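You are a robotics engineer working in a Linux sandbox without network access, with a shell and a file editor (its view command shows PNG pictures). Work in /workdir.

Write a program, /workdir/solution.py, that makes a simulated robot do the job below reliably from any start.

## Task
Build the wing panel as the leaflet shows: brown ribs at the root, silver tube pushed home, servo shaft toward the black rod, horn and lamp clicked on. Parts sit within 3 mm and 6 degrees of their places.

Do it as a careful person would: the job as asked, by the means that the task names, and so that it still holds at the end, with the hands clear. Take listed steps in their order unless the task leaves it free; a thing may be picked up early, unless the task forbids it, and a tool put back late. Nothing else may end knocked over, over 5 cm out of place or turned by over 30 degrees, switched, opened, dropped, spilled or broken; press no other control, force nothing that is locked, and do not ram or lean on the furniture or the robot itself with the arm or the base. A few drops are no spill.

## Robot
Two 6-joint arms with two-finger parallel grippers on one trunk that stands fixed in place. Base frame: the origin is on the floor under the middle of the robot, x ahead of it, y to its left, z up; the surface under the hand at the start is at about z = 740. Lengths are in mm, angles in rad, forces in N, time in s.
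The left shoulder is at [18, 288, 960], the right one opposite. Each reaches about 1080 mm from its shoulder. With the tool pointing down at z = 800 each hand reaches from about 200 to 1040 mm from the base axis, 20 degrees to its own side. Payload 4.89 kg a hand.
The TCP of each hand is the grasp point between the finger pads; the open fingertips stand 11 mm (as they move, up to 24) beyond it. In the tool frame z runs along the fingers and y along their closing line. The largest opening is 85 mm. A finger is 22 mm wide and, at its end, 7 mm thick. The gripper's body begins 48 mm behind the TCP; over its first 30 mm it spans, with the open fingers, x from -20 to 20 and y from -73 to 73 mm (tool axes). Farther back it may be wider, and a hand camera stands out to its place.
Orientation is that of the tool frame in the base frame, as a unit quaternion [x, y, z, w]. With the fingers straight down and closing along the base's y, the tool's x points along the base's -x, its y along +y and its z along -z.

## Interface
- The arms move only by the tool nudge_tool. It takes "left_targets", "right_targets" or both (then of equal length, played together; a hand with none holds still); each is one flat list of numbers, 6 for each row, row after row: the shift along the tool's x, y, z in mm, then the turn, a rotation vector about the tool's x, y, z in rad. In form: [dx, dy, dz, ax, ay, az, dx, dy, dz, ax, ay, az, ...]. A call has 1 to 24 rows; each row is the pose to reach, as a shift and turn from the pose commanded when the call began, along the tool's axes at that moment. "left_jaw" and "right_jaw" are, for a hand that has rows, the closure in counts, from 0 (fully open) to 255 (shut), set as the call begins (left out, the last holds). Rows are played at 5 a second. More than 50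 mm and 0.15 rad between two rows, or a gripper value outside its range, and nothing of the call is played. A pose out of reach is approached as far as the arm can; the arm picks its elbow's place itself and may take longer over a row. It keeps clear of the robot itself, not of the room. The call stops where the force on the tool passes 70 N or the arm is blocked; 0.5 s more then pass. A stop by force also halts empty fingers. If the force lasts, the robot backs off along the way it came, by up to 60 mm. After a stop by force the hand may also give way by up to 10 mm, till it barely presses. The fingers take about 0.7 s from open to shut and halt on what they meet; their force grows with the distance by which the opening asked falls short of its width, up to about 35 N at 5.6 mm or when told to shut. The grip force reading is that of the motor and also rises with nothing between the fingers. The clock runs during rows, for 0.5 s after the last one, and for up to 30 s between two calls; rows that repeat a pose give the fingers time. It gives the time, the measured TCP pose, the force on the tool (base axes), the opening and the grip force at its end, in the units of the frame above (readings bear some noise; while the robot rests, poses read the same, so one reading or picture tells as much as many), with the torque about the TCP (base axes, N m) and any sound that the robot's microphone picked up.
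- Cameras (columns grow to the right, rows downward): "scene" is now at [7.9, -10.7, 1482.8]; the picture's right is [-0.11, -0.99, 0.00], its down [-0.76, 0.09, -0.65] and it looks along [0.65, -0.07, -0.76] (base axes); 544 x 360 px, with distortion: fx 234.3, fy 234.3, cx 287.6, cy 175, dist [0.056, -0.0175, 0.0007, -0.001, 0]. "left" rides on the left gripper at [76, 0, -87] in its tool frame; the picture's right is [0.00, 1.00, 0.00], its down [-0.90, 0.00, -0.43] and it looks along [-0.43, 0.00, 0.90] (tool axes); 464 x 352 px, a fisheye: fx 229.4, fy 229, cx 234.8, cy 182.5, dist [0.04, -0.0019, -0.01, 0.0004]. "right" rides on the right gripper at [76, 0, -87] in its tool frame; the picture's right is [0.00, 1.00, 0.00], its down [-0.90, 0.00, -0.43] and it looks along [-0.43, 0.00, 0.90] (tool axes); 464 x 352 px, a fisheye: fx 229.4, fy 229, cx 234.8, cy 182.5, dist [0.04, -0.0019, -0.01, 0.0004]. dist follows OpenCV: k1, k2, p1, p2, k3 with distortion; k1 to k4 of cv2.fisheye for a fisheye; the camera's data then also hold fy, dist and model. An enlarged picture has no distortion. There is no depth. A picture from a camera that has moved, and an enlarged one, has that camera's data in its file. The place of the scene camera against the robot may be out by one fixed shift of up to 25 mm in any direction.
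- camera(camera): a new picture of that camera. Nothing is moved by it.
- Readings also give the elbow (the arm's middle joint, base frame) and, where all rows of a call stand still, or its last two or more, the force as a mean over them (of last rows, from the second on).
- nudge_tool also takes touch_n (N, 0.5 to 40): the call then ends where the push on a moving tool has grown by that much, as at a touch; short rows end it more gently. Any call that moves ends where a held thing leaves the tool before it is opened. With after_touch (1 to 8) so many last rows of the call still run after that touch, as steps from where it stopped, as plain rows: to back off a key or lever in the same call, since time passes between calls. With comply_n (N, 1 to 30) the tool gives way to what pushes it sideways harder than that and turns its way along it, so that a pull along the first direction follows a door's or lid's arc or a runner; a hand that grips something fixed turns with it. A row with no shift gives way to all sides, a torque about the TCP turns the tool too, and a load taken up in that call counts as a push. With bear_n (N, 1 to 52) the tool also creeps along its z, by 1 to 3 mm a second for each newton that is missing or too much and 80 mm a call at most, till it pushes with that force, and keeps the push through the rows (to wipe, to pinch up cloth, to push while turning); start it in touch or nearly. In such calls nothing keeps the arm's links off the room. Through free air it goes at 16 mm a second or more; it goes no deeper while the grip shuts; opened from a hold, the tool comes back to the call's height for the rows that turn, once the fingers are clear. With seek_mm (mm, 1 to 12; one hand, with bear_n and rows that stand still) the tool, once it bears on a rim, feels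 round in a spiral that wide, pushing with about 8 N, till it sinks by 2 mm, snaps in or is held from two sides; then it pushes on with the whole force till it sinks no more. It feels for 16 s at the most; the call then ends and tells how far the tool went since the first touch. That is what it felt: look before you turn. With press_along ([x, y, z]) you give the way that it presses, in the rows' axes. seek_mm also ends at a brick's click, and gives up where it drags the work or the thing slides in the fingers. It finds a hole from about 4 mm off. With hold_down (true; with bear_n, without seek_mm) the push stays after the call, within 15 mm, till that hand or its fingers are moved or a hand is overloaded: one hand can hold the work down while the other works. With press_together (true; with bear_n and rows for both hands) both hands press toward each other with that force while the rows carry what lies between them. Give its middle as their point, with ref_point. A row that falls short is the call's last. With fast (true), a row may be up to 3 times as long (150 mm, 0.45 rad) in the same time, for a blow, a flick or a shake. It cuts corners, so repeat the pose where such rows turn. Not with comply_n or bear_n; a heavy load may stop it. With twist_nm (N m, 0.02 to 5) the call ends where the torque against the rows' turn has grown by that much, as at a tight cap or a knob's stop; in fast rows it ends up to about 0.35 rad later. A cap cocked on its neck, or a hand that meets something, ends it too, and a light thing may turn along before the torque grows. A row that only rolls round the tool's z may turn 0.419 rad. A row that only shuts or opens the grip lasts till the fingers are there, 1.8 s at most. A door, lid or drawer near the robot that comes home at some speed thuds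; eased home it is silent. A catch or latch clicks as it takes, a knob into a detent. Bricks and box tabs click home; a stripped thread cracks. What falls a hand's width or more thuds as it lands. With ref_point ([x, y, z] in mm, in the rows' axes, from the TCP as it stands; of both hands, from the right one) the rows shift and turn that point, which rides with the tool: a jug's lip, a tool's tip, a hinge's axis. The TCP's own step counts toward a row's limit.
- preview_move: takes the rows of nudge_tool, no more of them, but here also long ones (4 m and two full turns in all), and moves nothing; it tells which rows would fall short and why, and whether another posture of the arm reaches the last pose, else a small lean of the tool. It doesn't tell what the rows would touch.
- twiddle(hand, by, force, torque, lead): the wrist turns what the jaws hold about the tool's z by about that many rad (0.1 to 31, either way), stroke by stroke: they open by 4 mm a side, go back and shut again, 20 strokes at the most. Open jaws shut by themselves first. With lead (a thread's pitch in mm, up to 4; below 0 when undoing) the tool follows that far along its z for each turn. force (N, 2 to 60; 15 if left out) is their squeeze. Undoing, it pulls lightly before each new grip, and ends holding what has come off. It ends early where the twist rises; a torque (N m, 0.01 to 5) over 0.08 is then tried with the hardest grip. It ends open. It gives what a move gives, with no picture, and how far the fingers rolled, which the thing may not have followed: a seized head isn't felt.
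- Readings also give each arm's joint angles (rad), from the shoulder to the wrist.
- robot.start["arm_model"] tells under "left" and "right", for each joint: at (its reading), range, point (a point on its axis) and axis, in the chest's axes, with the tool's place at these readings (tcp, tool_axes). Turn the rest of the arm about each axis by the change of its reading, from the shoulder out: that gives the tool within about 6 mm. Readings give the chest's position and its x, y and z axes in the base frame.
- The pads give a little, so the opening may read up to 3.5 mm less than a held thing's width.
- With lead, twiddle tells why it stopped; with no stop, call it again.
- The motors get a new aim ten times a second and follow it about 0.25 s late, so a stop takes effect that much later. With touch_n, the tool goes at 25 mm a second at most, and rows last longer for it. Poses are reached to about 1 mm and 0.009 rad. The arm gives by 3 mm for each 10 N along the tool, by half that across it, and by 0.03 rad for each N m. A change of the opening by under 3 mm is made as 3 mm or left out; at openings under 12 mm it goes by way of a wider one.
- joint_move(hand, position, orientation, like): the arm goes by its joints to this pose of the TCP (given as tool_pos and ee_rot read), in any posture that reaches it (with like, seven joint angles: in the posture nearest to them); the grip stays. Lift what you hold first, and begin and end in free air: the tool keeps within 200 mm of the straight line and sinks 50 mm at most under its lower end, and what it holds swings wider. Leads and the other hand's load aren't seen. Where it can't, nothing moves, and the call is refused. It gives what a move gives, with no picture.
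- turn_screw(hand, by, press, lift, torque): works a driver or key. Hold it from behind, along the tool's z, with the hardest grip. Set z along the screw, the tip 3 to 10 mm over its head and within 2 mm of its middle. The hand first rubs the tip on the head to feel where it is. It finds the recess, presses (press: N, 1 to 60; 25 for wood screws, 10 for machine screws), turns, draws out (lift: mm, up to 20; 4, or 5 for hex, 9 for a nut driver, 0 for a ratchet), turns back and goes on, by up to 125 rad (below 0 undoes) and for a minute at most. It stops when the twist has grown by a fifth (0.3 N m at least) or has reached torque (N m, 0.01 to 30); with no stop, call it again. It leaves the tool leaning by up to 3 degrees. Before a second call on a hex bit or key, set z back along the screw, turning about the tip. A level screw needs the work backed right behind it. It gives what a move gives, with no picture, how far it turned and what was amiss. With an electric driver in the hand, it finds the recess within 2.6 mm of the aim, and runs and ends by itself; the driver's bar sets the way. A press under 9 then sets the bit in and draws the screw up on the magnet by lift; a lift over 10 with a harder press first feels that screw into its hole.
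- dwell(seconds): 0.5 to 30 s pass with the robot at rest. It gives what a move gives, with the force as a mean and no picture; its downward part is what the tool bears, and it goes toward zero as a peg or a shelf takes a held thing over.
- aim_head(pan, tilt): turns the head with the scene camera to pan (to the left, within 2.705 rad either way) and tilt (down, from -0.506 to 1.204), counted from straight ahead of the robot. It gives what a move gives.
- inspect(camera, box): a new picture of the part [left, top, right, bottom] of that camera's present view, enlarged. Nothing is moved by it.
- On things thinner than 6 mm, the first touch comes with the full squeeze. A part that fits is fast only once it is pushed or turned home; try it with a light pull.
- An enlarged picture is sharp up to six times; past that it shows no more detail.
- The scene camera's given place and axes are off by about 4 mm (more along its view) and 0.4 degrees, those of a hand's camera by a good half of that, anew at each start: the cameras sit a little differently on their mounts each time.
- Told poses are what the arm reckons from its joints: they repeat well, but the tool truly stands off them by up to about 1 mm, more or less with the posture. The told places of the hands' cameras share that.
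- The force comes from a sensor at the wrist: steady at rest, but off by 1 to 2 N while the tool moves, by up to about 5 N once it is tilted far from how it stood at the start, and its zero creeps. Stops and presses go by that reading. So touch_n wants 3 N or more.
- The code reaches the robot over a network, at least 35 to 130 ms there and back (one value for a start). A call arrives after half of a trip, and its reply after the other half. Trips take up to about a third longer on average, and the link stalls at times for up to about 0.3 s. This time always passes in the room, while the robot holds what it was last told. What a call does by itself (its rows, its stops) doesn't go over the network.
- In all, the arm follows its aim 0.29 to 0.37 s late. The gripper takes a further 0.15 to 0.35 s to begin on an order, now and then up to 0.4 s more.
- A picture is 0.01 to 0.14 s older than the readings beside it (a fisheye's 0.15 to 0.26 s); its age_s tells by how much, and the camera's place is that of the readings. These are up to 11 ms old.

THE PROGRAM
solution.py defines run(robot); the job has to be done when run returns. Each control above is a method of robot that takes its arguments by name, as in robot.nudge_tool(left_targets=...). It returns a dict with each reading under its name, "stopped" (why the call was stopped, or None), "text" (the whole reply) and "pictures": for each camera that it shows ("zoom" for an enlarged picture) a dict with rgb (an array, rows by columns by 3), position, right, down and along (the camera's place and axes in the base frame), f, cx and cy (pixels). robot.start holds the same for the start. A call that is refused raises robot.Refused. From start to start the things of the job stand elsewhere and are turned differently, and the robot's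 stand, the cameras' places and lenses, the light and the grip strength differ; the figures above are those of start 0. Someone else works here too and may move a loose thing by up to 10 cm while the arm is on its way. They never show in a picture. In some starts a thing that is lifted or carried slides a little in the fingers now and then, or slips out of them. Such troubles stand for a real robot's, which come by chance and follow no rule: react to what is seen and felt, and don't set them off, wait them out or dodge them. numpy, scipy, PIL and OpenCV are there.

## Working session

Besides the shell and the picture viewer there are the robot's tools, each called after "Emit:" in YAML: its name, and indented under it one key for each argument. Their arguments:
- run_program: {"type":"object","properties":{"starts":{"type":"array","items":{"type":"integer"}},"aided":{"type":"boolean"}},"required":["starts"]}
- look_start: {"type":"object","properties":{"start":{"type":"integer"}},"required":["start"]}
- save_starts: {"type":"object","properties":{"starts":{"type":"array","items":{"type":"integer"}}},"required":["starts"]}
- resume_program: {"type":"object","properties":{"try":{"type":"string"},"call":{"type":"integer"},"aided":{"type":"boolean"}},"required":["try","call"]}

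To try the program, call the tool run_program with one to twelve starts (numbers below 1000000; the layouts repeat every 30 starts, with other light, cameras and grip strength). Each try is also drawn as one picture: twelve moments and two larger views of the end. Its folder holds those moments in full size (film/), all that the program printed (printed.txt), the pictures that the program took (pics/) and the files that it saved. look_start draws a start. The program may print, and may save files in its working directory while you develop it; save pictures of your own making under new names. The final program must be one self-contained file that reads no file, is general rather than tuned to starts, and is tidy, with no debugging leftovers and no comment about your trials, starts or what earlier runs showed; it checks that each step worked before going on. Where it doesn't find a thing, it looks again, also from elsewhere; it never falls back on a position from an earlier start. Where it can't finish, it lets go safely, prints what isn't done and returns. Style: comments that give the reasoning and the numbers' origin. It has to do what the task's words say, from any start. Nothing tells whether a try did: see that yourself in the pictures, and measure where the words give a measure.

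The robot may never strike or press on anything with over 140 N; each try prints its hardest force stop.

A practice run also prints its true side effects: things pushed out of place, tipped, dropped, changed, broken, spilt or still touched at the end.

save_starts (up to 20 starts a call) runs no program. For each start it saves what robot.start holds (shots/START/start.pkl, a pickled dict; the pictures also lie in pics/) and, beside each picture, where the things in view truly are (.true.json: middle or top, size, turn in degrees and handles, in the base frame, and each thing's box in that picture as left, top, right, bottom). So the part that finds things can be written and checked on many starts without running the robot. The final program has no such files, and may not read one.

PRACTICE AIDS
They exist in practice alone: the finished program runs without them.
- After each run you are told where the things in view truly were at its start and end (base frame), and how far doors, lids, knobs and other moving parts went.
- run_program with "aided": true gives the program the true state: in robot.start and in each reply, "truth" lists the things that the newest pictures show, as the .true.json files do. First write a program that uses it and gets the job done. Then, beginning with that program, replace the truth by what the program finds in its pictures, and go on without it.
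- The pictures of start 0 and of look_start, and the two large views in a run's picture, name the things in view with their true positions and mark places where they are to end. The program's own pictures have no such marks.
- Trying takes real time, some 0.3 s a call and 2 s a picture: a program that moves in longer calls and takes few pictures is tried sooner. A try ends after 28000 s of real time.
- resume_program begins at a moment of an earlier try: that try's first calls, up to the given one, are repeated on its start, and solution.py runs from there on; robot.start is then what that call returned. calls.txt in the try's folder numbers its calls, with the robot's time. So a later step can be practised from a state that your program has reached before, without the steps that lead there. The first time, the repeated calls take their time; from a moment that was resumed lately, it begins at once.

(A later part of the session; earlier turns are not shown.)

```bash
cd /workdir && cat dev/src/40_robot.py
```

```text
# ------------------------------------------------------------------------------------------------- robot

JAW_WIDTHS = ((0, 255), (8.8, 230), (15, 210), (25.2, 180), (38.8, 140), (58.4, 80), (85.2, 0))   # (mm, counts)
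ROW_SHIFT, ROW_TURN, ROWS = 45.0, 0.135, 24     # a little under the limits of a row, and the rows of a call


class Trouble(Exception):
    """A step didn't work out."""


class Link:
    """The robot, with its latest readings."""

    def __init__(self, robot):
        self.robot, self.reply = robot, robot.start
        self.heard = ''

    def call(self, control, **arguments):
        try:
            reply = getattr(self.robot, control)(**arguments)
        except self.robot.Refused as refusal:
            raise Trouble(f'{control} was refused: {refusal}') from refusal
        self.reply = {**self.reply, **reply}
        self.heard += ' '.join(line for line in reply['text'].splitlines() if line.startswith('heard'))
        return reply


def camera_pose(data):
    pose = frame(*data['position'])
    pose[:3, :3] = Rotation.from_matrix(np.c_[data['right'], data['down'], data['along']]).as_matrix()
    return pose


class Camera:
    """A camera that gives enlarged pictures, posed in the jig's frame."""

    def __init__(self, link, name):
        self.link, self.name = link, name
        self.data = link.robot.start['pictures'][name]
        self.size = np.array(np.shape(self.data['rgb'])[1::-1])
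        self.jig = frame(z=TABLE)       # the jig in the base frame, as it appears to this camera
        self.mount = np.eye(4)          # how the camera truly sits against its told pose
        self.mat = MAT

    def raw_pixels(self, slopes):
        """Where rays with these slopes (x/z, y/z) lie in the distorted picture; the leading terms will do."""
        radius, k = norm(slopes, axis=1, keepdims=True) + 1e-9, self.data['dist']
        angle = np.arctan(radius) if self.data['model'] == 'fisheye' else np.minimum(radius, 1.4)
        bent = angle * (1 + k[0] * angle ** 2 + k[1] * angle ** 4)
        return (self.data['cx'], self.data['cy']) + self.data['f'] * slopes / radius * bent

    def enlarge(self, slopes, aspect):
        """An enlarged picture that takes in those rays, as far as the camera sees them."""
        at = self.raw_pixels(slopes).clip(0, self.size)
        shape = np.array([aspect, 1.0])
        # Past six times an enlarged picture shows no more, and a very wide one wastes its pixels on the corners.
        size = np.clip((np.ptp(at, axis=0) / shape).max(), self.size[0] / 6 / aspect + 1, 250) * shape
        corner = ((at.min(0) + at.max(0) - size) / 2).clip(0, self.size - size - 1)
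        reply = self.link.call('inspect', camera=self.name, box=[int(v) for v in (*corner, *(corner + size))])
        return reply['pictures']['zoom']

    def picture(self, rgb, focal, centre, told):
        mat = mat_colour(rgb)
        self.mat = self.mat if mat is None else mat
        picture = Picture(rgb, focal, centre, inv(self.jig) @ told @ self.mount, self.mat)
        picture.told = told
        return picture

    def slopes(self, points, told):
        seen = carry(inv(inv(self.jig) @ told @ self.mount), points)
        return seen[:, :2] / np.maximum(seen[:, 2:], 1.0)

    def shoot(self, points, told, aspect):
        zoom = self.enlarge(self.slopes(points, told), aspect)
        return self.picture(np.asarray(zoom['rgb']), zoom['f'], (zoom['cx'], zoom['cy']), camera_pose(zoom))


class Head(Camera):
    TILE = np.array([0.56, 0.36])   # slopes spanned by one tile of a panorama: about a pixel per mm on the table

    def __init__(self, link):
        super().__init__(link, 'scene')
        self.told = camera_pose(self.data)

    def aim(self, point):
        x, y, z = carry(self.jig, point) - self.told[:3, 3]
        self.link.call('aim_head', pan=math.atan2(y, x), tilt=math.atan2(-z, math.hypot(x, y)))
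        self.told = camera_pose(self.link.call('camera', camera=self.name)['pictures'][self.name])

    def look(self, points):
        return self.shoot(points, self.told, self.size[0] / self.size[1])

    def panorama(self, points):
        """One sharp picture of a wide area. Its tiles share eye and axes, so they join by scale and shift alone."""
        slopes = self.slopes(points, self.told)
        low, span = slopes.min(0), np.ptp(slopes, axis=0)
        counts = np.ceil(span / (0.94 * self.TILE)).astype(int)
        focal = self.size[0] / self.TILE[0]
        size = (span * focal).astype(int)
        total, weights = np.zeros((size[1], size[0], 3), np.float32), np.zeros((size[1], size[0], 1), np.float32)
        for cell in np.ndindex(*counts):
            middle = low + (np.array(cell) + 0.5) * span / counts
            zoom = self.enlarge(middle + 0.53 * span / counts * [(-1, -1), (-1, 1), (1, -1), (1, 1)],
                                self.size[0] / self.size[1])
            rgb, scale = np.asarray(zoom['rgb'], np.float32), focal / zoom['f']
            placing = np.c_[scale * np.eye(2), -low * focal - scale * np.array([zoom['cx'], zoom['cy']])]
            weight = cv2.warpAffine(np.pad(np.ones(np.array(rgb.shape[:2]) - 4), 2), placing, size)[..., None]
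            total += weight * cv2.warpAffine(rgb, placing, size, flags=cv2.INTER_CUBIC)
            weights += weight
        rgb = (total / np.maximum(weights, 1e-6)).clip(0, 255).astype(np.uint8)
        return self.picture(rgb, focal, -low * focal, camera_pose(zoom))


def swing_and_yaw(tool):
    """Splits the tool's orientation into its lean from upright (a level rotation vector) and its yaw."""
    swing = arc(-UP, tool[:3, 2])
    upright = turn(*-swing) @ tool @ DOWN
    return swing, math.atan2(upright[1, 0], upright[0, 0])


Posture = namedtuple('Posture', 'spare heading roll forearm')


class Arm(Camera):
    """An arm with its gripper and camera. Its poses are the TCP's, in the jig's frame."""

    def __init__(self, link, name):
        super().__init__(link, name)
        self.side = 1 if name == 'left' else -1
        self.camera_in_tool = inv(self.told) @ camera_pose(self.data)
        # The arm waits high and to its own side, out of the head's view and the other arm's way.
        self.parking = frame(480, 620 * self.side, 1080, 0.3 * self.side) @ DOWN
        self.aim = self.told    # the commanded pose, from which rows count; in the base frame
        self.held = None        # the thing in the fingers
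        self.grip = None        # how they hold it

    def reading(self, name):
        return self.link.reply[f'{self.name}_{name}']

    @property
    def told(self):
        pose = frame(*self.reading('tool_pos'))
        pose[:3, :3] = Rotation.from_quat(self.reading('ee_rot')).as_matrix()
        return pose

    @property
    def tool(self):
        return inv(self.jig) @ self.told

    @property
    def width(self):
        return self.reading('width')

    @property
    def body(self):
        """The gripper as something that blocks a view."""
        return gripper(round(max(self.width, 0)), False), self.tool, 0.8

    @property
    def load(self):
        """The pose of the held thing."""
        return self.tool @ inv(self.grip.tool)

    def posture(self, tool):
        """The arm at that pose: mm of reach to spare, the heading of its plane, the last joint's angle, and the
        place of the forearm's end.

        From the arm's model: the shoulder's axes cross at (60, 420, 960), the wrist is 242 mm behind the TCP and
        133 mm beside the arm's plane, a 100 mm link leads to it, and the two long links span 817 mm."""
        pose = self.jig @ tool
        across, _, along = pose[:3, :3].T
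        shoulder = np.array([60, 420 * self.side, 960])
        wrist = pose[:3, 3] - 242 * along - shoulder
        heading = math.atan2(wrist[1], wrist[0]) + self.side * math.asin(133 / max(norm(wrist[:2]), 133))
        ahead = np.array([math.cos(heading), math.sin(heading), 0])
        link = unit(UP * (along @ ahead) - ahead * along[2])
        end = wrist - 100 * link
        roll = math.atan2(-link @ pose[:3, 1], -link @ across)
        return Posture(817 - math.hypot(end @ ahead, end[2]), heading, roll, carry(inv(self.jig), shoulder + end))

    def reaches(self, tool):
        """The last joint ends at 3.05 rad."""
        posture = self.posture(tool)
        return posture.spare > 6 and abs(posture.roll) < 2.95

    def strain(self, tool):
        """A cost, from 0 to about 1, for poses near the ends of the arm's range."""
        posture = self.posture(tool)
        return 0.1 * abs(posture.roll) + 5 * max(0, abs(posture.roll) - 2.75) + max(0, 1 - posture.spare / 30)

    def pulled_in(self, tool):
        """The pose, shifted toward the shoulder as far as the reach calls for."""
        while self.posture(tool).spare < 8:
            heading = self.posture(tool).heading
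            tool = frame(-5 * math.cos(heading), -5 * math.sin(heading)) @ tool
        return tool

    def path(self, start, goal, step=ROW_SHIFT):
        """Poses a row apart on the straight way, turning the way round that the last joint allows."""
        ends = []
        for pose in (start, goal):
            swing, yaw = swing_and_yaw(pose)
            _, heading, roll, _ = self.posture(pose)
            ends.append(np.r_[pose[:3, 3], swing, heading + roll + wrap(yaw - heading - roll)])
        change = ends[1] - ends[0]
        count = max(1, math.ceil(max(norm(change[:3]) / step, (norm(change[3:6]) + abs(change[6])) / ROW_TURN)))
        return [twist(v[:6]) @ frame(yaw=v[6]) @ DOWN for v in np.linspace(*ends, count + 1)[1:]]

    def play(self, poses, opening=None, **options):
        """One call of rows."""
        start, end = self.aim, self.jig @ poses[-1]
        options[f'{self.name}_targets'] = [float(v) for pose in poses for v in untwist(inv(start) @ self.jig @ pose)]
        if opening is not None:
            options[f'{self.name}_jaw'] = int(np.interp(opening, *zip(*JAW_WIDTHS)))
        reply = self.link.call('nudge_tool', **options)
        if not reply['stopped'] and 'bear_n' not in options:
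            self.aim = end
        elif "on the row's line" in reply['text']:
            way = unit((end - start)[:3, 3])
            self.aim = frame(*way * (way @ (self.told - end)[:3, 3])) @ end
        else:
            self.aim = self.told
        return reply

    def resync(self):
        """Commands the present pose outright, in free air.

        After a stop the commanded pose is known only as finely as the readings, and a long way magnifies that.
        With it known, the arm is off by no more than half of its steps, which are 1 mm and 0.01 rad."""
        self.aim = self.told
        self.link.call('joint_move', hand=self.name, position=self.aim[:3, 3].tolist(),
                       orientation=Rotation.from_matrix(self.aim[:3, :3]).as_quat().tolist(),
                       like=self.reading('joint angles'))

    def follow(self, poses, opening=None, **options):
        """Plays the poses and comes to rest at the last; tells whether something stopped the arm on the way."""
        poses = poses + poses[-1:]
        for first in range(0, len(poses), ROWS - 2):
            stopped = self.play(poses[first:first + ROWS - 2], opening, **options)['stopped']
            if self.held and ('left the tool' in (stopped or '') or self.width < 1.5):
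                part, self.held = self.held, None
                log('   DROP at', untwist(self.load) * DEG, 'width', self.width, 'call', self.link.robot.n)  #DEV
                part.lose(self.load)
                raise Trouble(f'the {part.kind.name} slipped out of the fingers')
            if stopped:
                return True
        return False

    def move(self, goal, opening=None):
        """Goes through free air to the goal."""
        if self.follow(self.path(inv(self.jig) @ self.aim, goal), opening):
            raise Trouble(f'the {self.name} arm was stopped: {self.link.reply["stopped"]}')
        if norm((self.tool - goal)[:3, 3]) > 12:
            raise Trouble(f'the {self.name} arm fell short')

    def feel(self, goal, force, step):
        """Goes to the goal by steps of that length, unless it meets that force first; tells whether it did."""
        return self.follow(self.path(inv(self.jig) @ self.aim, goal, step), touch_n=force)

    def back_off(self, distance):
        self.move(self.pulled_in(self.tool @ frame(z=-distance)))

    def set_fingers(self, opening):
        self.play([self.tool], opening)
        self.play([self.tool])

    def look(self, points):
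        picture = self.shoot(points, self.told @ self.camera_in_tool, 1.0)
        picture.blockers.append(self.body)
        return picture
```

```bash
cd /workdir && cat dev/src/50_job.py
```

```text
# ------------------------------------------------------------------------------------------------- bench

WORK_AREA = ((-290, 320), (-800, 480))      # where the kit may lie, round the jig


def around(shape, pose, margin):
    """The corners of a box round the posed shape, to aim a camera at."""
    return carry(pose, box(*zip(shape.low - margin, shape.high + margin)))


@dataclass(eq=False)
class Thing:
    shape: Shape
    pose: np.ndarray = None     # None while nobody knows where it is
    kind: Kind = None           # None for what is not a part of the wing
    placed: bool = False
    trace: np.ndarray = None    # where it was last, before it went missing
    berth: np.ndarray = None    # where it was last picked up; it may fall back just there
    snags: int = 0              # how often there was no way to take it

    def lose(self, trace):
        self.pose, self.trace = None, trace


class Bench:
    """The robot's knowledge of what lies where on the table."""

    def __init__(self, robot):
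        self.link = Link(robot)
        self.head = Head(self.link)
        self.arms = self.left, self.right = Arm(self.link, 'left'), Arm(self.link, 'right')
        self.jig = Thing(JIG, np.eye(4))
        self.things = [self.jig]
        self.overview = None    # the latest panorama
        self.failed_grips = []  # places of the TCP at which taking a part went wrong

    def partner(self, arm):
        return self.left if arm is self.right else self.right

    def others(self, *but):
        return [thing for thing in self.things if thing.pose is not None and thing not in but]

    def blockers(self, *but):
        return [(thing.shape, thing.pose, 0.3) for thing in self.others(*but)]

    def matcher(self, part, pictures):
        return Matcher(pictures, part.shape, part.kind.colour, self.blockers(part))

    def room(self, shape, pose, *but, enough=12.0):
        """The least room between a posed shape and the table or anything on it."""
        room = min(enough, shape.bottom(pose))
        for thing in self.others(*but):
            room = thing.shape.gap(shape, inv(thing.pose) @ pose, room)
        return room

    def find_jig(self):
        """Finds the jig with the head and makes it the frame of all places."""
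        for arm in self.arms:
            self.park(arm)
        for y in (0, 350, -350):
            self.head.aim((700, y, 0))
            region = ((400, 1000), (y - 450, y + 450))
            wide = self.head.look(box(*region, (0,)))
            for guess in sightings(wide, COMBS, 'blue', region, most=2, swing=0.5):
                pose = self.fit_jig(self.head.look(around(JIG, guess, 30)), guess, 30)
                if pose is not None:
                    for camera in (self.head, *self.arms):
                        camera.jig = camera.jig @ pose
                    self.head.aim((-20, -160, 0))
                    return
        raise Trouble('the jig was not found')

    @staticmethod
    def fit_jig(picture, guess, doubt):
        """The jig's pose in a picture that shows most of it, if it is within the doubt of the guess."""
        x, y, _ = carry(guess, COMBS.middle)
        region = ((x - doubt, x + doubt), (y - doubt, y + doubt))
        combs, whole = Matcher([picture], COMBS, 'blue'), Matcher([picture], JIG, 'blue')
        for pose in sightings(picture, COMBS, 'blue', region, frame(yaw=untwist(guess)[5]), 1, 0.08):
            pose = combs.search(pose, (15, 15, 25, 0, 0, 0.03))
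            pose = whole.refine(pose, (FREE, FREE, FREE, 0.002, 0.002, FREE), reaches=(4, 2, 1, 1))
            if combs.support(pose) > SEEN:
                return pose
        return None

    def calibrate(self, arm):
        """Finds how the camera sits on the gripper and where this arm reckons the jig to be.

        Turning and leaning the hand between the views tells the two apart."""
        y = -170 + 100 * arm.side
        self.park(self.partner(arm))
        arm.move(frame(70, y, 250) @ DOWN, 20)
        pose = self.fit_jig(arm.look(around(JIG, np.eye(4), 40)), np.eye(4), 45)
        if pose is None:
            raise Trouble(f'the {arm.name} hand does not see the jig')
        arm.jig = arm.jig @ pose
        views = []
        for yaw, lean in ((-1.3, 0.1), (0, -0.35), (0, 0.3), (1.3, 0.1)):
            arm.move(arm.pulled_in(frame(20, y, 125, yaw) @ DOWN @ turn(y=lean) @ frame(x=-45)))
            picture = arm.look(box((-45, 125), (y - 85, y + 85), (BED,)))
            combs, whole = Matcher([picture], COMBS, 'blue'), Matcher([picture], JIG, 'blue')
            pose = combs.search(np.eye(4), (9, 9, 6, 0, 0, 0.012))
            pose = whole.refine(pose, (5, 5, 5, 0.01, 0.01, 0.01), reaches=(2, 1, 0.5, 0.5))
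            if combs.support(pose) > SEEN:
                views.append((picture, Edges(picture, JIG, pose, most=60).points, pose))
        if len(views) < 3:
            raise Trouble(f'the {arm.name} hand does not see the jig')

        def misfit(v):
            errors = [v / (20, 20, 20, 0.002, 0.002, 0.02, 3, 3, 3, 0.005, 0.005, 0.005)]
            for picture, points, pose in views:
                expected = picture.pose @ inv(twist(v[6:])) @ inv(picture.pose) @ twist(v[:6])
                error = (picture.pixels(points, expected) - picture.pixels(points, pose))
                errors.append((error / picture.scale(points)[:, None]).ravel() / 0.3)
            return np.concatenate(errors)

        solution = least_squares(misfit, np.zeros(12), x_scale=[1, 1, 1, 0.003, 0.003, 0.003] * 2).x
        arm.jig, arm.mount = arm.jig @ twist(solution[:6]), twist(solution[6:])

    def panorama(self):
        """The whole work area as the head sees it with both arms out of the way."""
        for arm in self.arms:
            self.park(arm)
        self.overview = self.head.panorama(box(*WORK_AREA, (0,)))
        self.anchor(self.head, [self.overview])
        self.overview.keep_to_table()
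        return self.overview

    def anchor(self, camera, pictures):
        """Takes the error of the camera's told pose out, by what the first picture shows of the jig."""
        middle = pictures[0].ground(np.array(pictures[0].rgb.shape[1::-1]) / 2, BED)[0].clip(JIG.low, JIG.high)
        matcher = Matcher(pictures[:1], JIG, 'blue', self.blockers(self.jig), frame(*middle))
        seen, pose = matcher.confirm(np.eye(4), (1, 1, 1, 1e-5, 1e-5, 0.004), (5, 5, 3, 0, 0, 0))
        if seen < 0.15:
            return
        camera.jig = camera.jig @ pose
        for picture in pictures:
            picture.pose = inv(pose) @ picture.pose
            picture.blockers = [(shape, inv(pose) @ where, margin) for shape, where, margin in picture.blockers]
        if camera in self.arms and camera.held:
            camera.held.pose = camera.load

    def survey(self):
        """Finds the leaflet, the rack and every part, each in what the ones before leave unexplained."""
        picture = self.panorama()

        def add(shape, pose, kind=None):
            self.things.append(Thing(shape, pose, kind))
            if pose is not None:
                picture.cover(shape, pose)
            return self.things[-1]

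        def best(shape, colour, height):
            fits = [Matcher([picture], shape, colour, self.blockers()).recognise(guess, 0.03)
                    for guess in sightings(picture, shape, colour, WORK_AREA, frame(z=height), 3)]
            fits = [(seen, pose) for seen, pose in fits if seen > 0.2 and self.room(shape, raised(pose, 1)) > -1]
            return max(fits, key=lambda fit: fit[0], default=(0, None))[1]

        picture.cover(JIG, np.eye(4))
        for foot in sightings(picture, LEAFLET_FOOT, 'paper', ((140, 420), (-500, 200)), most=1, swing=0.6):
            add(LEAFLET, Matcher([picture], LEAFLET, 'paper').search(foot, (25, 25, 0, 0, 0, 0.05)))
        rack = best(FULL_RACK, 'wood', 0)
        if rack is None:
            raise Trouble('the rack of ribs was not found')
        add(RACK, rack)
        paleness = [Matcher([picture], RIB, 'balsa').support(rack @ slot) for slot in RACK_SLOTS]
        for slot, rank in zip(RACK_SLOTS, np.argsort(np.argsort(paleness))):
            add(RIB, rack @ slot, BROWN_RIB if rank < 3 else BALSA_RIB)
        for kinds, tray in (((SPRUCE_SPAR,) * 3, SPAR_TRAY), ((EDGE_STRIP, CARBON_ROD, SILVER_TUBE), LONG_TRAY)):
            parts = [add(kind.shape, best(kind.shape, kind.colour, kind.shelf), kind) for kind in kinds]
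            if all(part.pose is not None for part in parts):
                # The tray lies under the middle of its parts; the trailing edge shows which way round.
                x, y, _ = np.mean([part.pose[:3, 3] for part in parts], axis=0)
                add(tray, frame(x, y, 0, untwist(parts[0].pose)[5]))
        for kind in (WING_TIP, SERVO_MOUNT, RED_LAMP, SERVO_HORN, AILERON_SERVO):
            add(kind.shape, best(kind.shape, kind.colour, 0), kind)

    def centre_tray(self, part):
        """A part lies midway on its tray, so it tells where the tray's bars are, better than the survey did."""
        for tray in self.others():
            x, y, z = (inv(tray.pose) @ part.pose)[:3, 3]
            if tray.shape is LONG_TRAY and abs(x) < 15 and abs(y) < 50 and abs(z - TRAY_HEIGHT) < 2:
                tray.pose = tray.pose @ frame(x)

    def spots(self, part):
        """Where to look for a missing part, in two rounds. First come the patches of its colour in the overview that
        nothing explains, the nearer to its trace and to its size the sooner, and the trace; then the whole table."""
        trace = np.zeros(3) if part.trace is None else carry(part.trace, part.shape.middle) * (1, 1, 0)
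        patches = cv2.morphologyEx((self.overview.evidence > 0.4).astype(np.uint8), cv2.MORPH_OPEN, np.ones((3, 3)))
        count, groups = cv2.connectedComponents(cv2.dilate(patches, np.ones((15, 15))))
        outline = norm(part.shape.skin[1], axis=1).sum() / 4
        found = []
        for group in range(1, count):
            pixels = np.argwhere((groups == group) & (patches > 0))[:, ::-1]
            spot = self.overview.ground(pixels.mean(0), 15)[0]
            share = len(pixels) / self.overview.scale(spot) ** 2 / outline
            if share > 0.08:
                found.append((abs(math.log(share)) + norm(spot - trace) / 150, spot))
        log('   spots', [(round(c, 1), s[:2].round()) for c, s in sorted(found, key=lambda patch: patch[0])[:6]])  #DEV
        sweep = product(*(np.linspace(low + 90, high - 90, round((high - low) / 200)) for low, high in WORK_AREA), (0,))
        return ([*(spot for _, spot in sorted(found, key=lambda patch: patch[0])[:3]), trace],
                sorted(map(np.array, sweep), key=lambda spot: norm(spot - trace)))

    def examine(self, part, spot):
        """(support, pose) of a missing part near the spot, from the head's overview and two views of a hand."""
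        colour, size = part.kind.colour, min(part.shape.radius, 110)
        arm = self.left if spot[1] > -300 else self.right
        pictures = [self.overview]
        for y in (-65, 65):
            # From here the spot lies midway between the fingers and the edge of the picture.
            tool = arm.pulled_in(frame(spot[0] + 35, spot[1] + y, 95 + 0.8 * size) @ DOWN)
            while self.room(gripper(85), tool, part) < 12:
                tool = arm.pulled_in(raised(tool, 15))
            self.travel(arm, tool, 85)
            pictures.append(arm.look(spot * (1, 1, 0) + box(*[(-size - 45, size + 45)] * 2, (0, 40))))
            if y < 0:
                self.anchor(arm, pictures[-1:])
            pictures[-1].keep_to_table()
            pictures[-1].weigh(colour, self.blockers(part))
        hints = [part.berth] if part.berth is not None and norm(part.berth[:3, 3] - spot) < size + 30 else []
        seen, pose = self.matcher(part, pictures).discover(spot, part.kind.plain, hints)
        log('   discover', spot.round(), round(seen, 2), None if pose is None else (carry(pose, part.shape.middle), pose[:3, 0], pose[:3, 2]), 'call', self.link.robot.n)  #DEV
        show('discover', pictures, [(part.shape, np.eye(4) if pose is None else pose, self.blockers(part))], colour, spot, self.left.jig, part.kind, hints)  #DEV
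        return seen, pose

    def guesses(self, part):
        """Poses at which a missing part may be: a clear one at once, doubtful ones at the end of each round.

        Where the fingers have failed before, it may have been something else that was seen."""
        self.panorama().weigh(part.kind.colour, self.blockers(part))
        for spots in self.spots(part):
            doubtful = []
            for spot in spots:
                seen, pose = self.examine(part, spot)
                seen -= seen and 0.07 * self.failures(carry(pose, part.shape.middle), 25)
                if seen > 0.42:
                    yield pose
                elif seen > 0.25:
                    doubtful.append((seen, pose))
            yield from (pose for _, pose in sorted(doubtful, key=lambda fit: -fit[0]))

    def failures(self, point, radius):
        return sum(norm(point - failed) < radius for failed in self.failed_grips)

    def park(self, arm):
        goal = inv(arm.jig) @ arm.parking
        if norm((arm.tool - goal)[:3, 3]) > 30:
            arm.move(arm.pulled_in(raised(arm.tool, max(0, 130 - arm.tool[2, 3]))))
            arm.move(goal)

    def travel(self, arm, goal, opening=None, room=10.0):
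        """Takes the hand, and what it holds, up, across and down to the goal, as low as keeps that room."""
        if not self.partner(arm).held:
            self.park(self.partner(arm))
        loads = [(gripper(round(max(arm.width, opening or 0))), np.eye(4))]
        loads += [(arm.held.shape, inv(arm.grip.tool))] if arm.held else []
        start = arm.tool

        def clear(legs):
            poses = [pose for a, b in zip(legs, legs[1:]) for pose in [a] + arm.path(a, b, 20)]
            return all(arm.posture(pose).spare > 0 and self.room(shape, pose @ offset, arm.held, enough=room) >= room
                       for pose in poses for shape, offset in loads)

        for height, detour in product(range(80, 280, 15), (False, True)):
            ends = [arm.pulled_in(raised(pose, max(0, height - pose[2, 3]))) for pose in (start, goal)]
            # The detour keeps to the front of the table, where a long part can turn clear of the leaflet.
            legs = [ends[0], *(frame(min(0, -50 - pose[0, 3])) @ pose for pose in ends if detour), ends[1]]
            if clear(legs):
                break
        else:
            raise Trouble(f'there is no clear way for the {arm.name} arm')
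        if norm(legs[0] - start) > 2:
            arm.move(legs[0])
        arm.resync()
        for before, pose in zip(legs, (*legs[1:], goal)):
            if norm(pose - before) > 0.01 or opening:
                arm.move(pose, opening)
```

```bash
cd /workdir && cat dev/src/55_plan.py
```

```text
# ---------------------------------------------------------------------------------------------- planning

STEEPEST = 0.97     # the greatest lean of the tool; beyond it the gripper's body comes down to the table
PLAYS = (10, 6)     # mm by which the fingers open wider than a part: as a rule, and where it is cramped


@dataclass
class Hold:
    """An arm with its grip on a part."""
    arm: Arm
    grip: Grip
    pose: np.ndarray    # the part's, turned to the likeness that the grip refers to
    cost: float = 0.0
    play: float = PLAYS[0]

    @property
    def tool(self):
        return self.pose @ self.grip.tool

    @property
    def opening(self):
        """Never under 12 mm, which the fingers reach only by way of a wider one."""
        return max(self.grip.width + self.play, 12.5)

    def backed(self, distance):
        return self.tool @ frame(z=-distance)


class Planner(Bench):
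    """Works out how a part gets from where it lies to its target: at once, by way of the other hand, or by way of
    a better rest on the table."""

    def holds(self, part, pose, choices, arms, margin=0.4):
        """The ways in which one of the arms can come in, with that margin, and hold the part at that pose; the best
        first."""
        queue = []
        for likeness, grip in product(part.kind.likenesses, choices):
            tool = pose @ likeness @ grip.tool
            lean = slant(tool @ DOWN)
            if lean < STEEPEST and gripper(round(grip.width)).bottom(tool) > margin:
                for rank, arm in enumerate(arms):
                    if arm.reaches(tool) and arm.reaches(raised(tool, 45)):
                        cost = grip.cost + 4 * lean + arm.strain(tool) + 0.5 * rank + 2 * self.failures(tool[:3, 3], 4)
                        queue.append((cost, len(queue), False, Hold(arm, grip, pose @ likeness, cost)))
        # The room round the fingers is slow to work out, so it is done only as a hold comes to the top.
        heapq.heapify(queue)
        while queue:
            cost, number, checked, hold = heapq.heappop(queue)
            if checked:
                yield hold
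                continue
            for rank, hold.play in enumerate(PLAYS):
                room = self.finger_room(part, hold)
                if room > margin:
                    hold.cost = cost + 3 - room + 1.5 * rank
                    heapq.heappush(queue, (hold.cost, number, True, hold))
                    break

    def finger_room(self, part, hold):
        """The least room, up to 3 mm, round the gripper as it comes in and closes."""
        fingers = gripper(round(hold.opening))
        room = min(gripper(round(hold.grip.width)).bottom(hold.tool),
                   self.room(FOREARM_END, frame(*hold.arm.posture(hold.tool).forearm), enough=3))
        for tool in map(hold.backed, (0, 12, 30, 55)):
            if room > -1:
                room = part.shape.gap(fingers, inv(hold.pose) @ tool, room)
            if room > -1:
                room = self.room(fingers, tool, part, enough=room)
        return room

    def standoff(self, hold, least):
        """The tool's pose on its way in, at that distance or as much more as keeps it clear of all."""
        fingers = gripper(round(hold.opening))
        return next((tool for tool in map(hold.backed, range(least, 90, 5)) if self.room(fingers, tool) > 8),
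                    hold.backed(max(least, 60)))

    def seating(self, part, take, target):
        """The hold with which the part, so taken, goes onto the target; or None.

        Once the part is held, it will do if the fingertips graze the jig, since a touch ends the way down."""
        margin = -0.9 if take.arm.held is part else 0.4
        return next(self.holds(part, target, [take.grip] * take.grip.fitting, [take.arm], margin), None)

    def handover(self, part, take, seatings):
        """The hold in mid-air with which the other hand takes the part over, for one of its seatings; or None."""
        giver, taker = take.arm, self.partner(take.arm)
        for seating, likeness in product(seatings[taker], part.kind.likenesses):
            grip = replace(seating.grip, tool=likeness @ seating.grip.tool)
            tools = take.grip.tool, grip.tool
            # The wrists, 242 mm behind the TCPs, are bulky and need to be well apart.
            apart = carry(tools[0], (0, 0, -242)) - carry(tools[1], (0, 0, -242))
            hands = gripper(round(take.opening)), gripper(round(grip.width + PLAYS[0]))
            if norm(apart) < 280 or any(
                    hands[0].gap(hands[1], frame(z=first) @ inv(tools[0]) @ tools[1] @ frame(z=-second), 5) < 5
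                    for first, second in ((0, 0), (0, 20), (0, 45), (20, 0), (45, 0))):
                continue
            # The tools meet in a V in front of the robot, each leaning to its own side.
            up = -unit(tools[0][:3, 2] + tools[1][:3, 2])
            leftward = unit(apart - up * (apart @ up)) * giver.side
            meeting = np.eye(4)
            meeting[:3, :3] = np.cross(leftward, up), leftward, up
            meeting = meeting @ frame(*-np.mean([carry(tool, (0, 0, 20)) for tool in tools], axis=0))
            for height, yaw in product((90, 130, 190), (0, -0.3, 0.3, -0.6, 0.6)):
                pose = inv(taker.jig) @ frame(470, 0, TABLE + height, yaw) @ meeting
                if (all(arm.reaches(pose @ tool) and slant(pose @ tool @ DOWN) < 1.7
                        and self.room(hand, pose @ tool, part, enough=25) >= 25
                        and self.room(FOREARM_END, frame(*arm.posture(pose @ tool).forearm)) >= 12
                        for arm, tool, hand in zip((giver, taker), tools, hands))
                        and self.room(part.shape, pose, part, enough=30) >= 30):
                    return Hold(taker, grip, pose, seating.cost + abs(yaw))
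        return None

    def seatings(self, part, target):
        return {arm: list(islice(self.holds(part, target, part.kind.fitting_grips, [arm]), 40)) for arm in self.arms}

    def free_places(self, part, rest, near):
        """Poses of the part, resting so, on bare mat; those near the point first."""
        footprint = carry(rest, part.shape.corners)
        footprint = box(*np.linspace(footprint.min(0) - 20, footprint.max(0) + 20, 7).T[:2], (0,))
        spots = sorted(box(*(range(low, high, 30) for low, high in WORK_AREA), (0,)), key=lambda spot: norm(spot - near))
        places = twist([(*spot, 0, 0, yaw) for spot in spots for yaw in ALL_ROUND[::3]])
        bare = sample(self.overview.layers('mat'), self.overview.pixels(footprint, places))[..., 3].min(1) > 0.3
        return (place @ rest for place in places[bare] if self.room(part.shape, raised(place @ rest, 15), part) >= 12)

    def stopover(self, part, take, target=None):
        """The hold with which the part, so taken, is laid on a free place; or None.

        With a target, the part must lie more upright there, or else be fit to go straight to the target."""
        here = carry(take.pose, part.shape.middle)
        near = (here if target is None else (here + target[:3, 3]) / 2) * (1, 1, 0)
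        for rest, likeness in product(part.kind.rests, part.kind.likenesses):
            if target is not None and slant(rest) > max(slant(take.pose) - 0.5, 0.01):
                continue
            # Where the fingers reach below the part, it is let fall the last few mm.
            tool = rest @ likeness @ take.grip.tool
            fall = max(0.0, 1.5 - gripper(round(take.grip.width)).bottom(tool))
            if slant(tool @ DOWN) > STEEPEST or fall > 11:
                continue
            for place in islice(self.free_places(part, rest, near), 60):
                hold = next(self.holds(part, raised(place, fall), [take.grip], [take.arm]), None)
                if hold and (target is None or slant(rest) > 0.01 or self.direct(part, place, target, self.arms)):
                    return replace(hold, cost=hold.cost + fall / 3)
        return None

    @staticmethod
    def best_take(takes, onward):
        """The take for which the worse of it and of the step that follows is best; or None."""
        best, least = None, FREE
        for take in takes:
            if take.cost >= least:
                break
            step = onward(take)
            if step and max(take.cost, step.cost) < least:
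                best, least = take, max(take.cost, step.cost)
        return best

    def direct(self, part, pose, target, arms):
        return self.best_take(self.holds(part, pose, part.kind.fitting_grips, arms),
                              lambda take: self.seating(part, take, target))

    def choose_take(self, part, target, arms):
        """The best way for one of the arms to take the part on its way to the target; or None."""
        self.centre_tray(part)
        take = self.direct(part, part.pose, target, arms)
        if take is None and part.shape.radius > 50:
            seatings = self.seatings(part, target)
            take = self.best_take(self.holds(part, part.pose, part.kind.grips, arms),
                                  lambda take: self.handover(part, take, seatings))
        # Failing all else, any grip will do that gets the part out to a free place.
        for aim in (target, None):
            take = take or self.best_take(self.holds(part, part.pose, part.kind.grips, arms),
                                          lambda take: self.stopover(part, take, aim))
        return take

    def drag_way(self, part):
        """For a part that the fingers can't get round: the arm, the pose of its shut fingers on top of the part,
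        and the shortest way along the table to where they can; or None."""
        shape, start, fingers = part.shape, part.pose, gripper(0)
        heading = math.atan2(start[1, 0], start[0, 0])
        squeeze = min(0.0, self.room(shape, raised(start, 1), part)) - 0.7
        points = carry(start, np.vstack([shape.skin[0], shape.points]))
        tools = []
        for share, yaw in product((0, -0.25, 0.25, -0.5, 0.5), ALL_ROUND[::6]):
            middle = carry(start, shape.balance[0] + (share * shape.high[0], 0, 0))
            top = points[norm((points - middle)[:, :2], axis=1) < 10, 2].max()
            tools.append(frame(*middle[:2], top + fingertip(0), heading + yaw) @ DOWN)
        for distance, angle in product((15, 30, 50, 80, 120), heading + ALL_ROUND[::2]):
            steps = np.outer(np.linspace(0, distance, 2 + distance // 8)[1:], (math.cos(angle), math.sin(angle), 0))
            if any(self.room(shape, shifted(start, step + UP), part) < squeeze for step in steps):
                continue
            goal = shape.settle(shifted(start, steps[-1]))
            goal = goal if self.room(shape, raised(goal, 1), part) > 0 else shifted(start, steps[-1])
            pushes = ((arm, tool, steps[-1]) for tool, arm in product(tools, self.arms)
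                      if all(arm.reaches(shifted(tool, step)) and self.room(fingers, shifted(tool, step), part) > 1.5
                             for step in (0 * UP, 30 * UP, *steps)))
            push = next(pushes, None)
            if push and any(take.cost < 7 for take in islice(self.holds(part, goal, part.kind.grips, self.arms), 1)):
                return push
        return None
```

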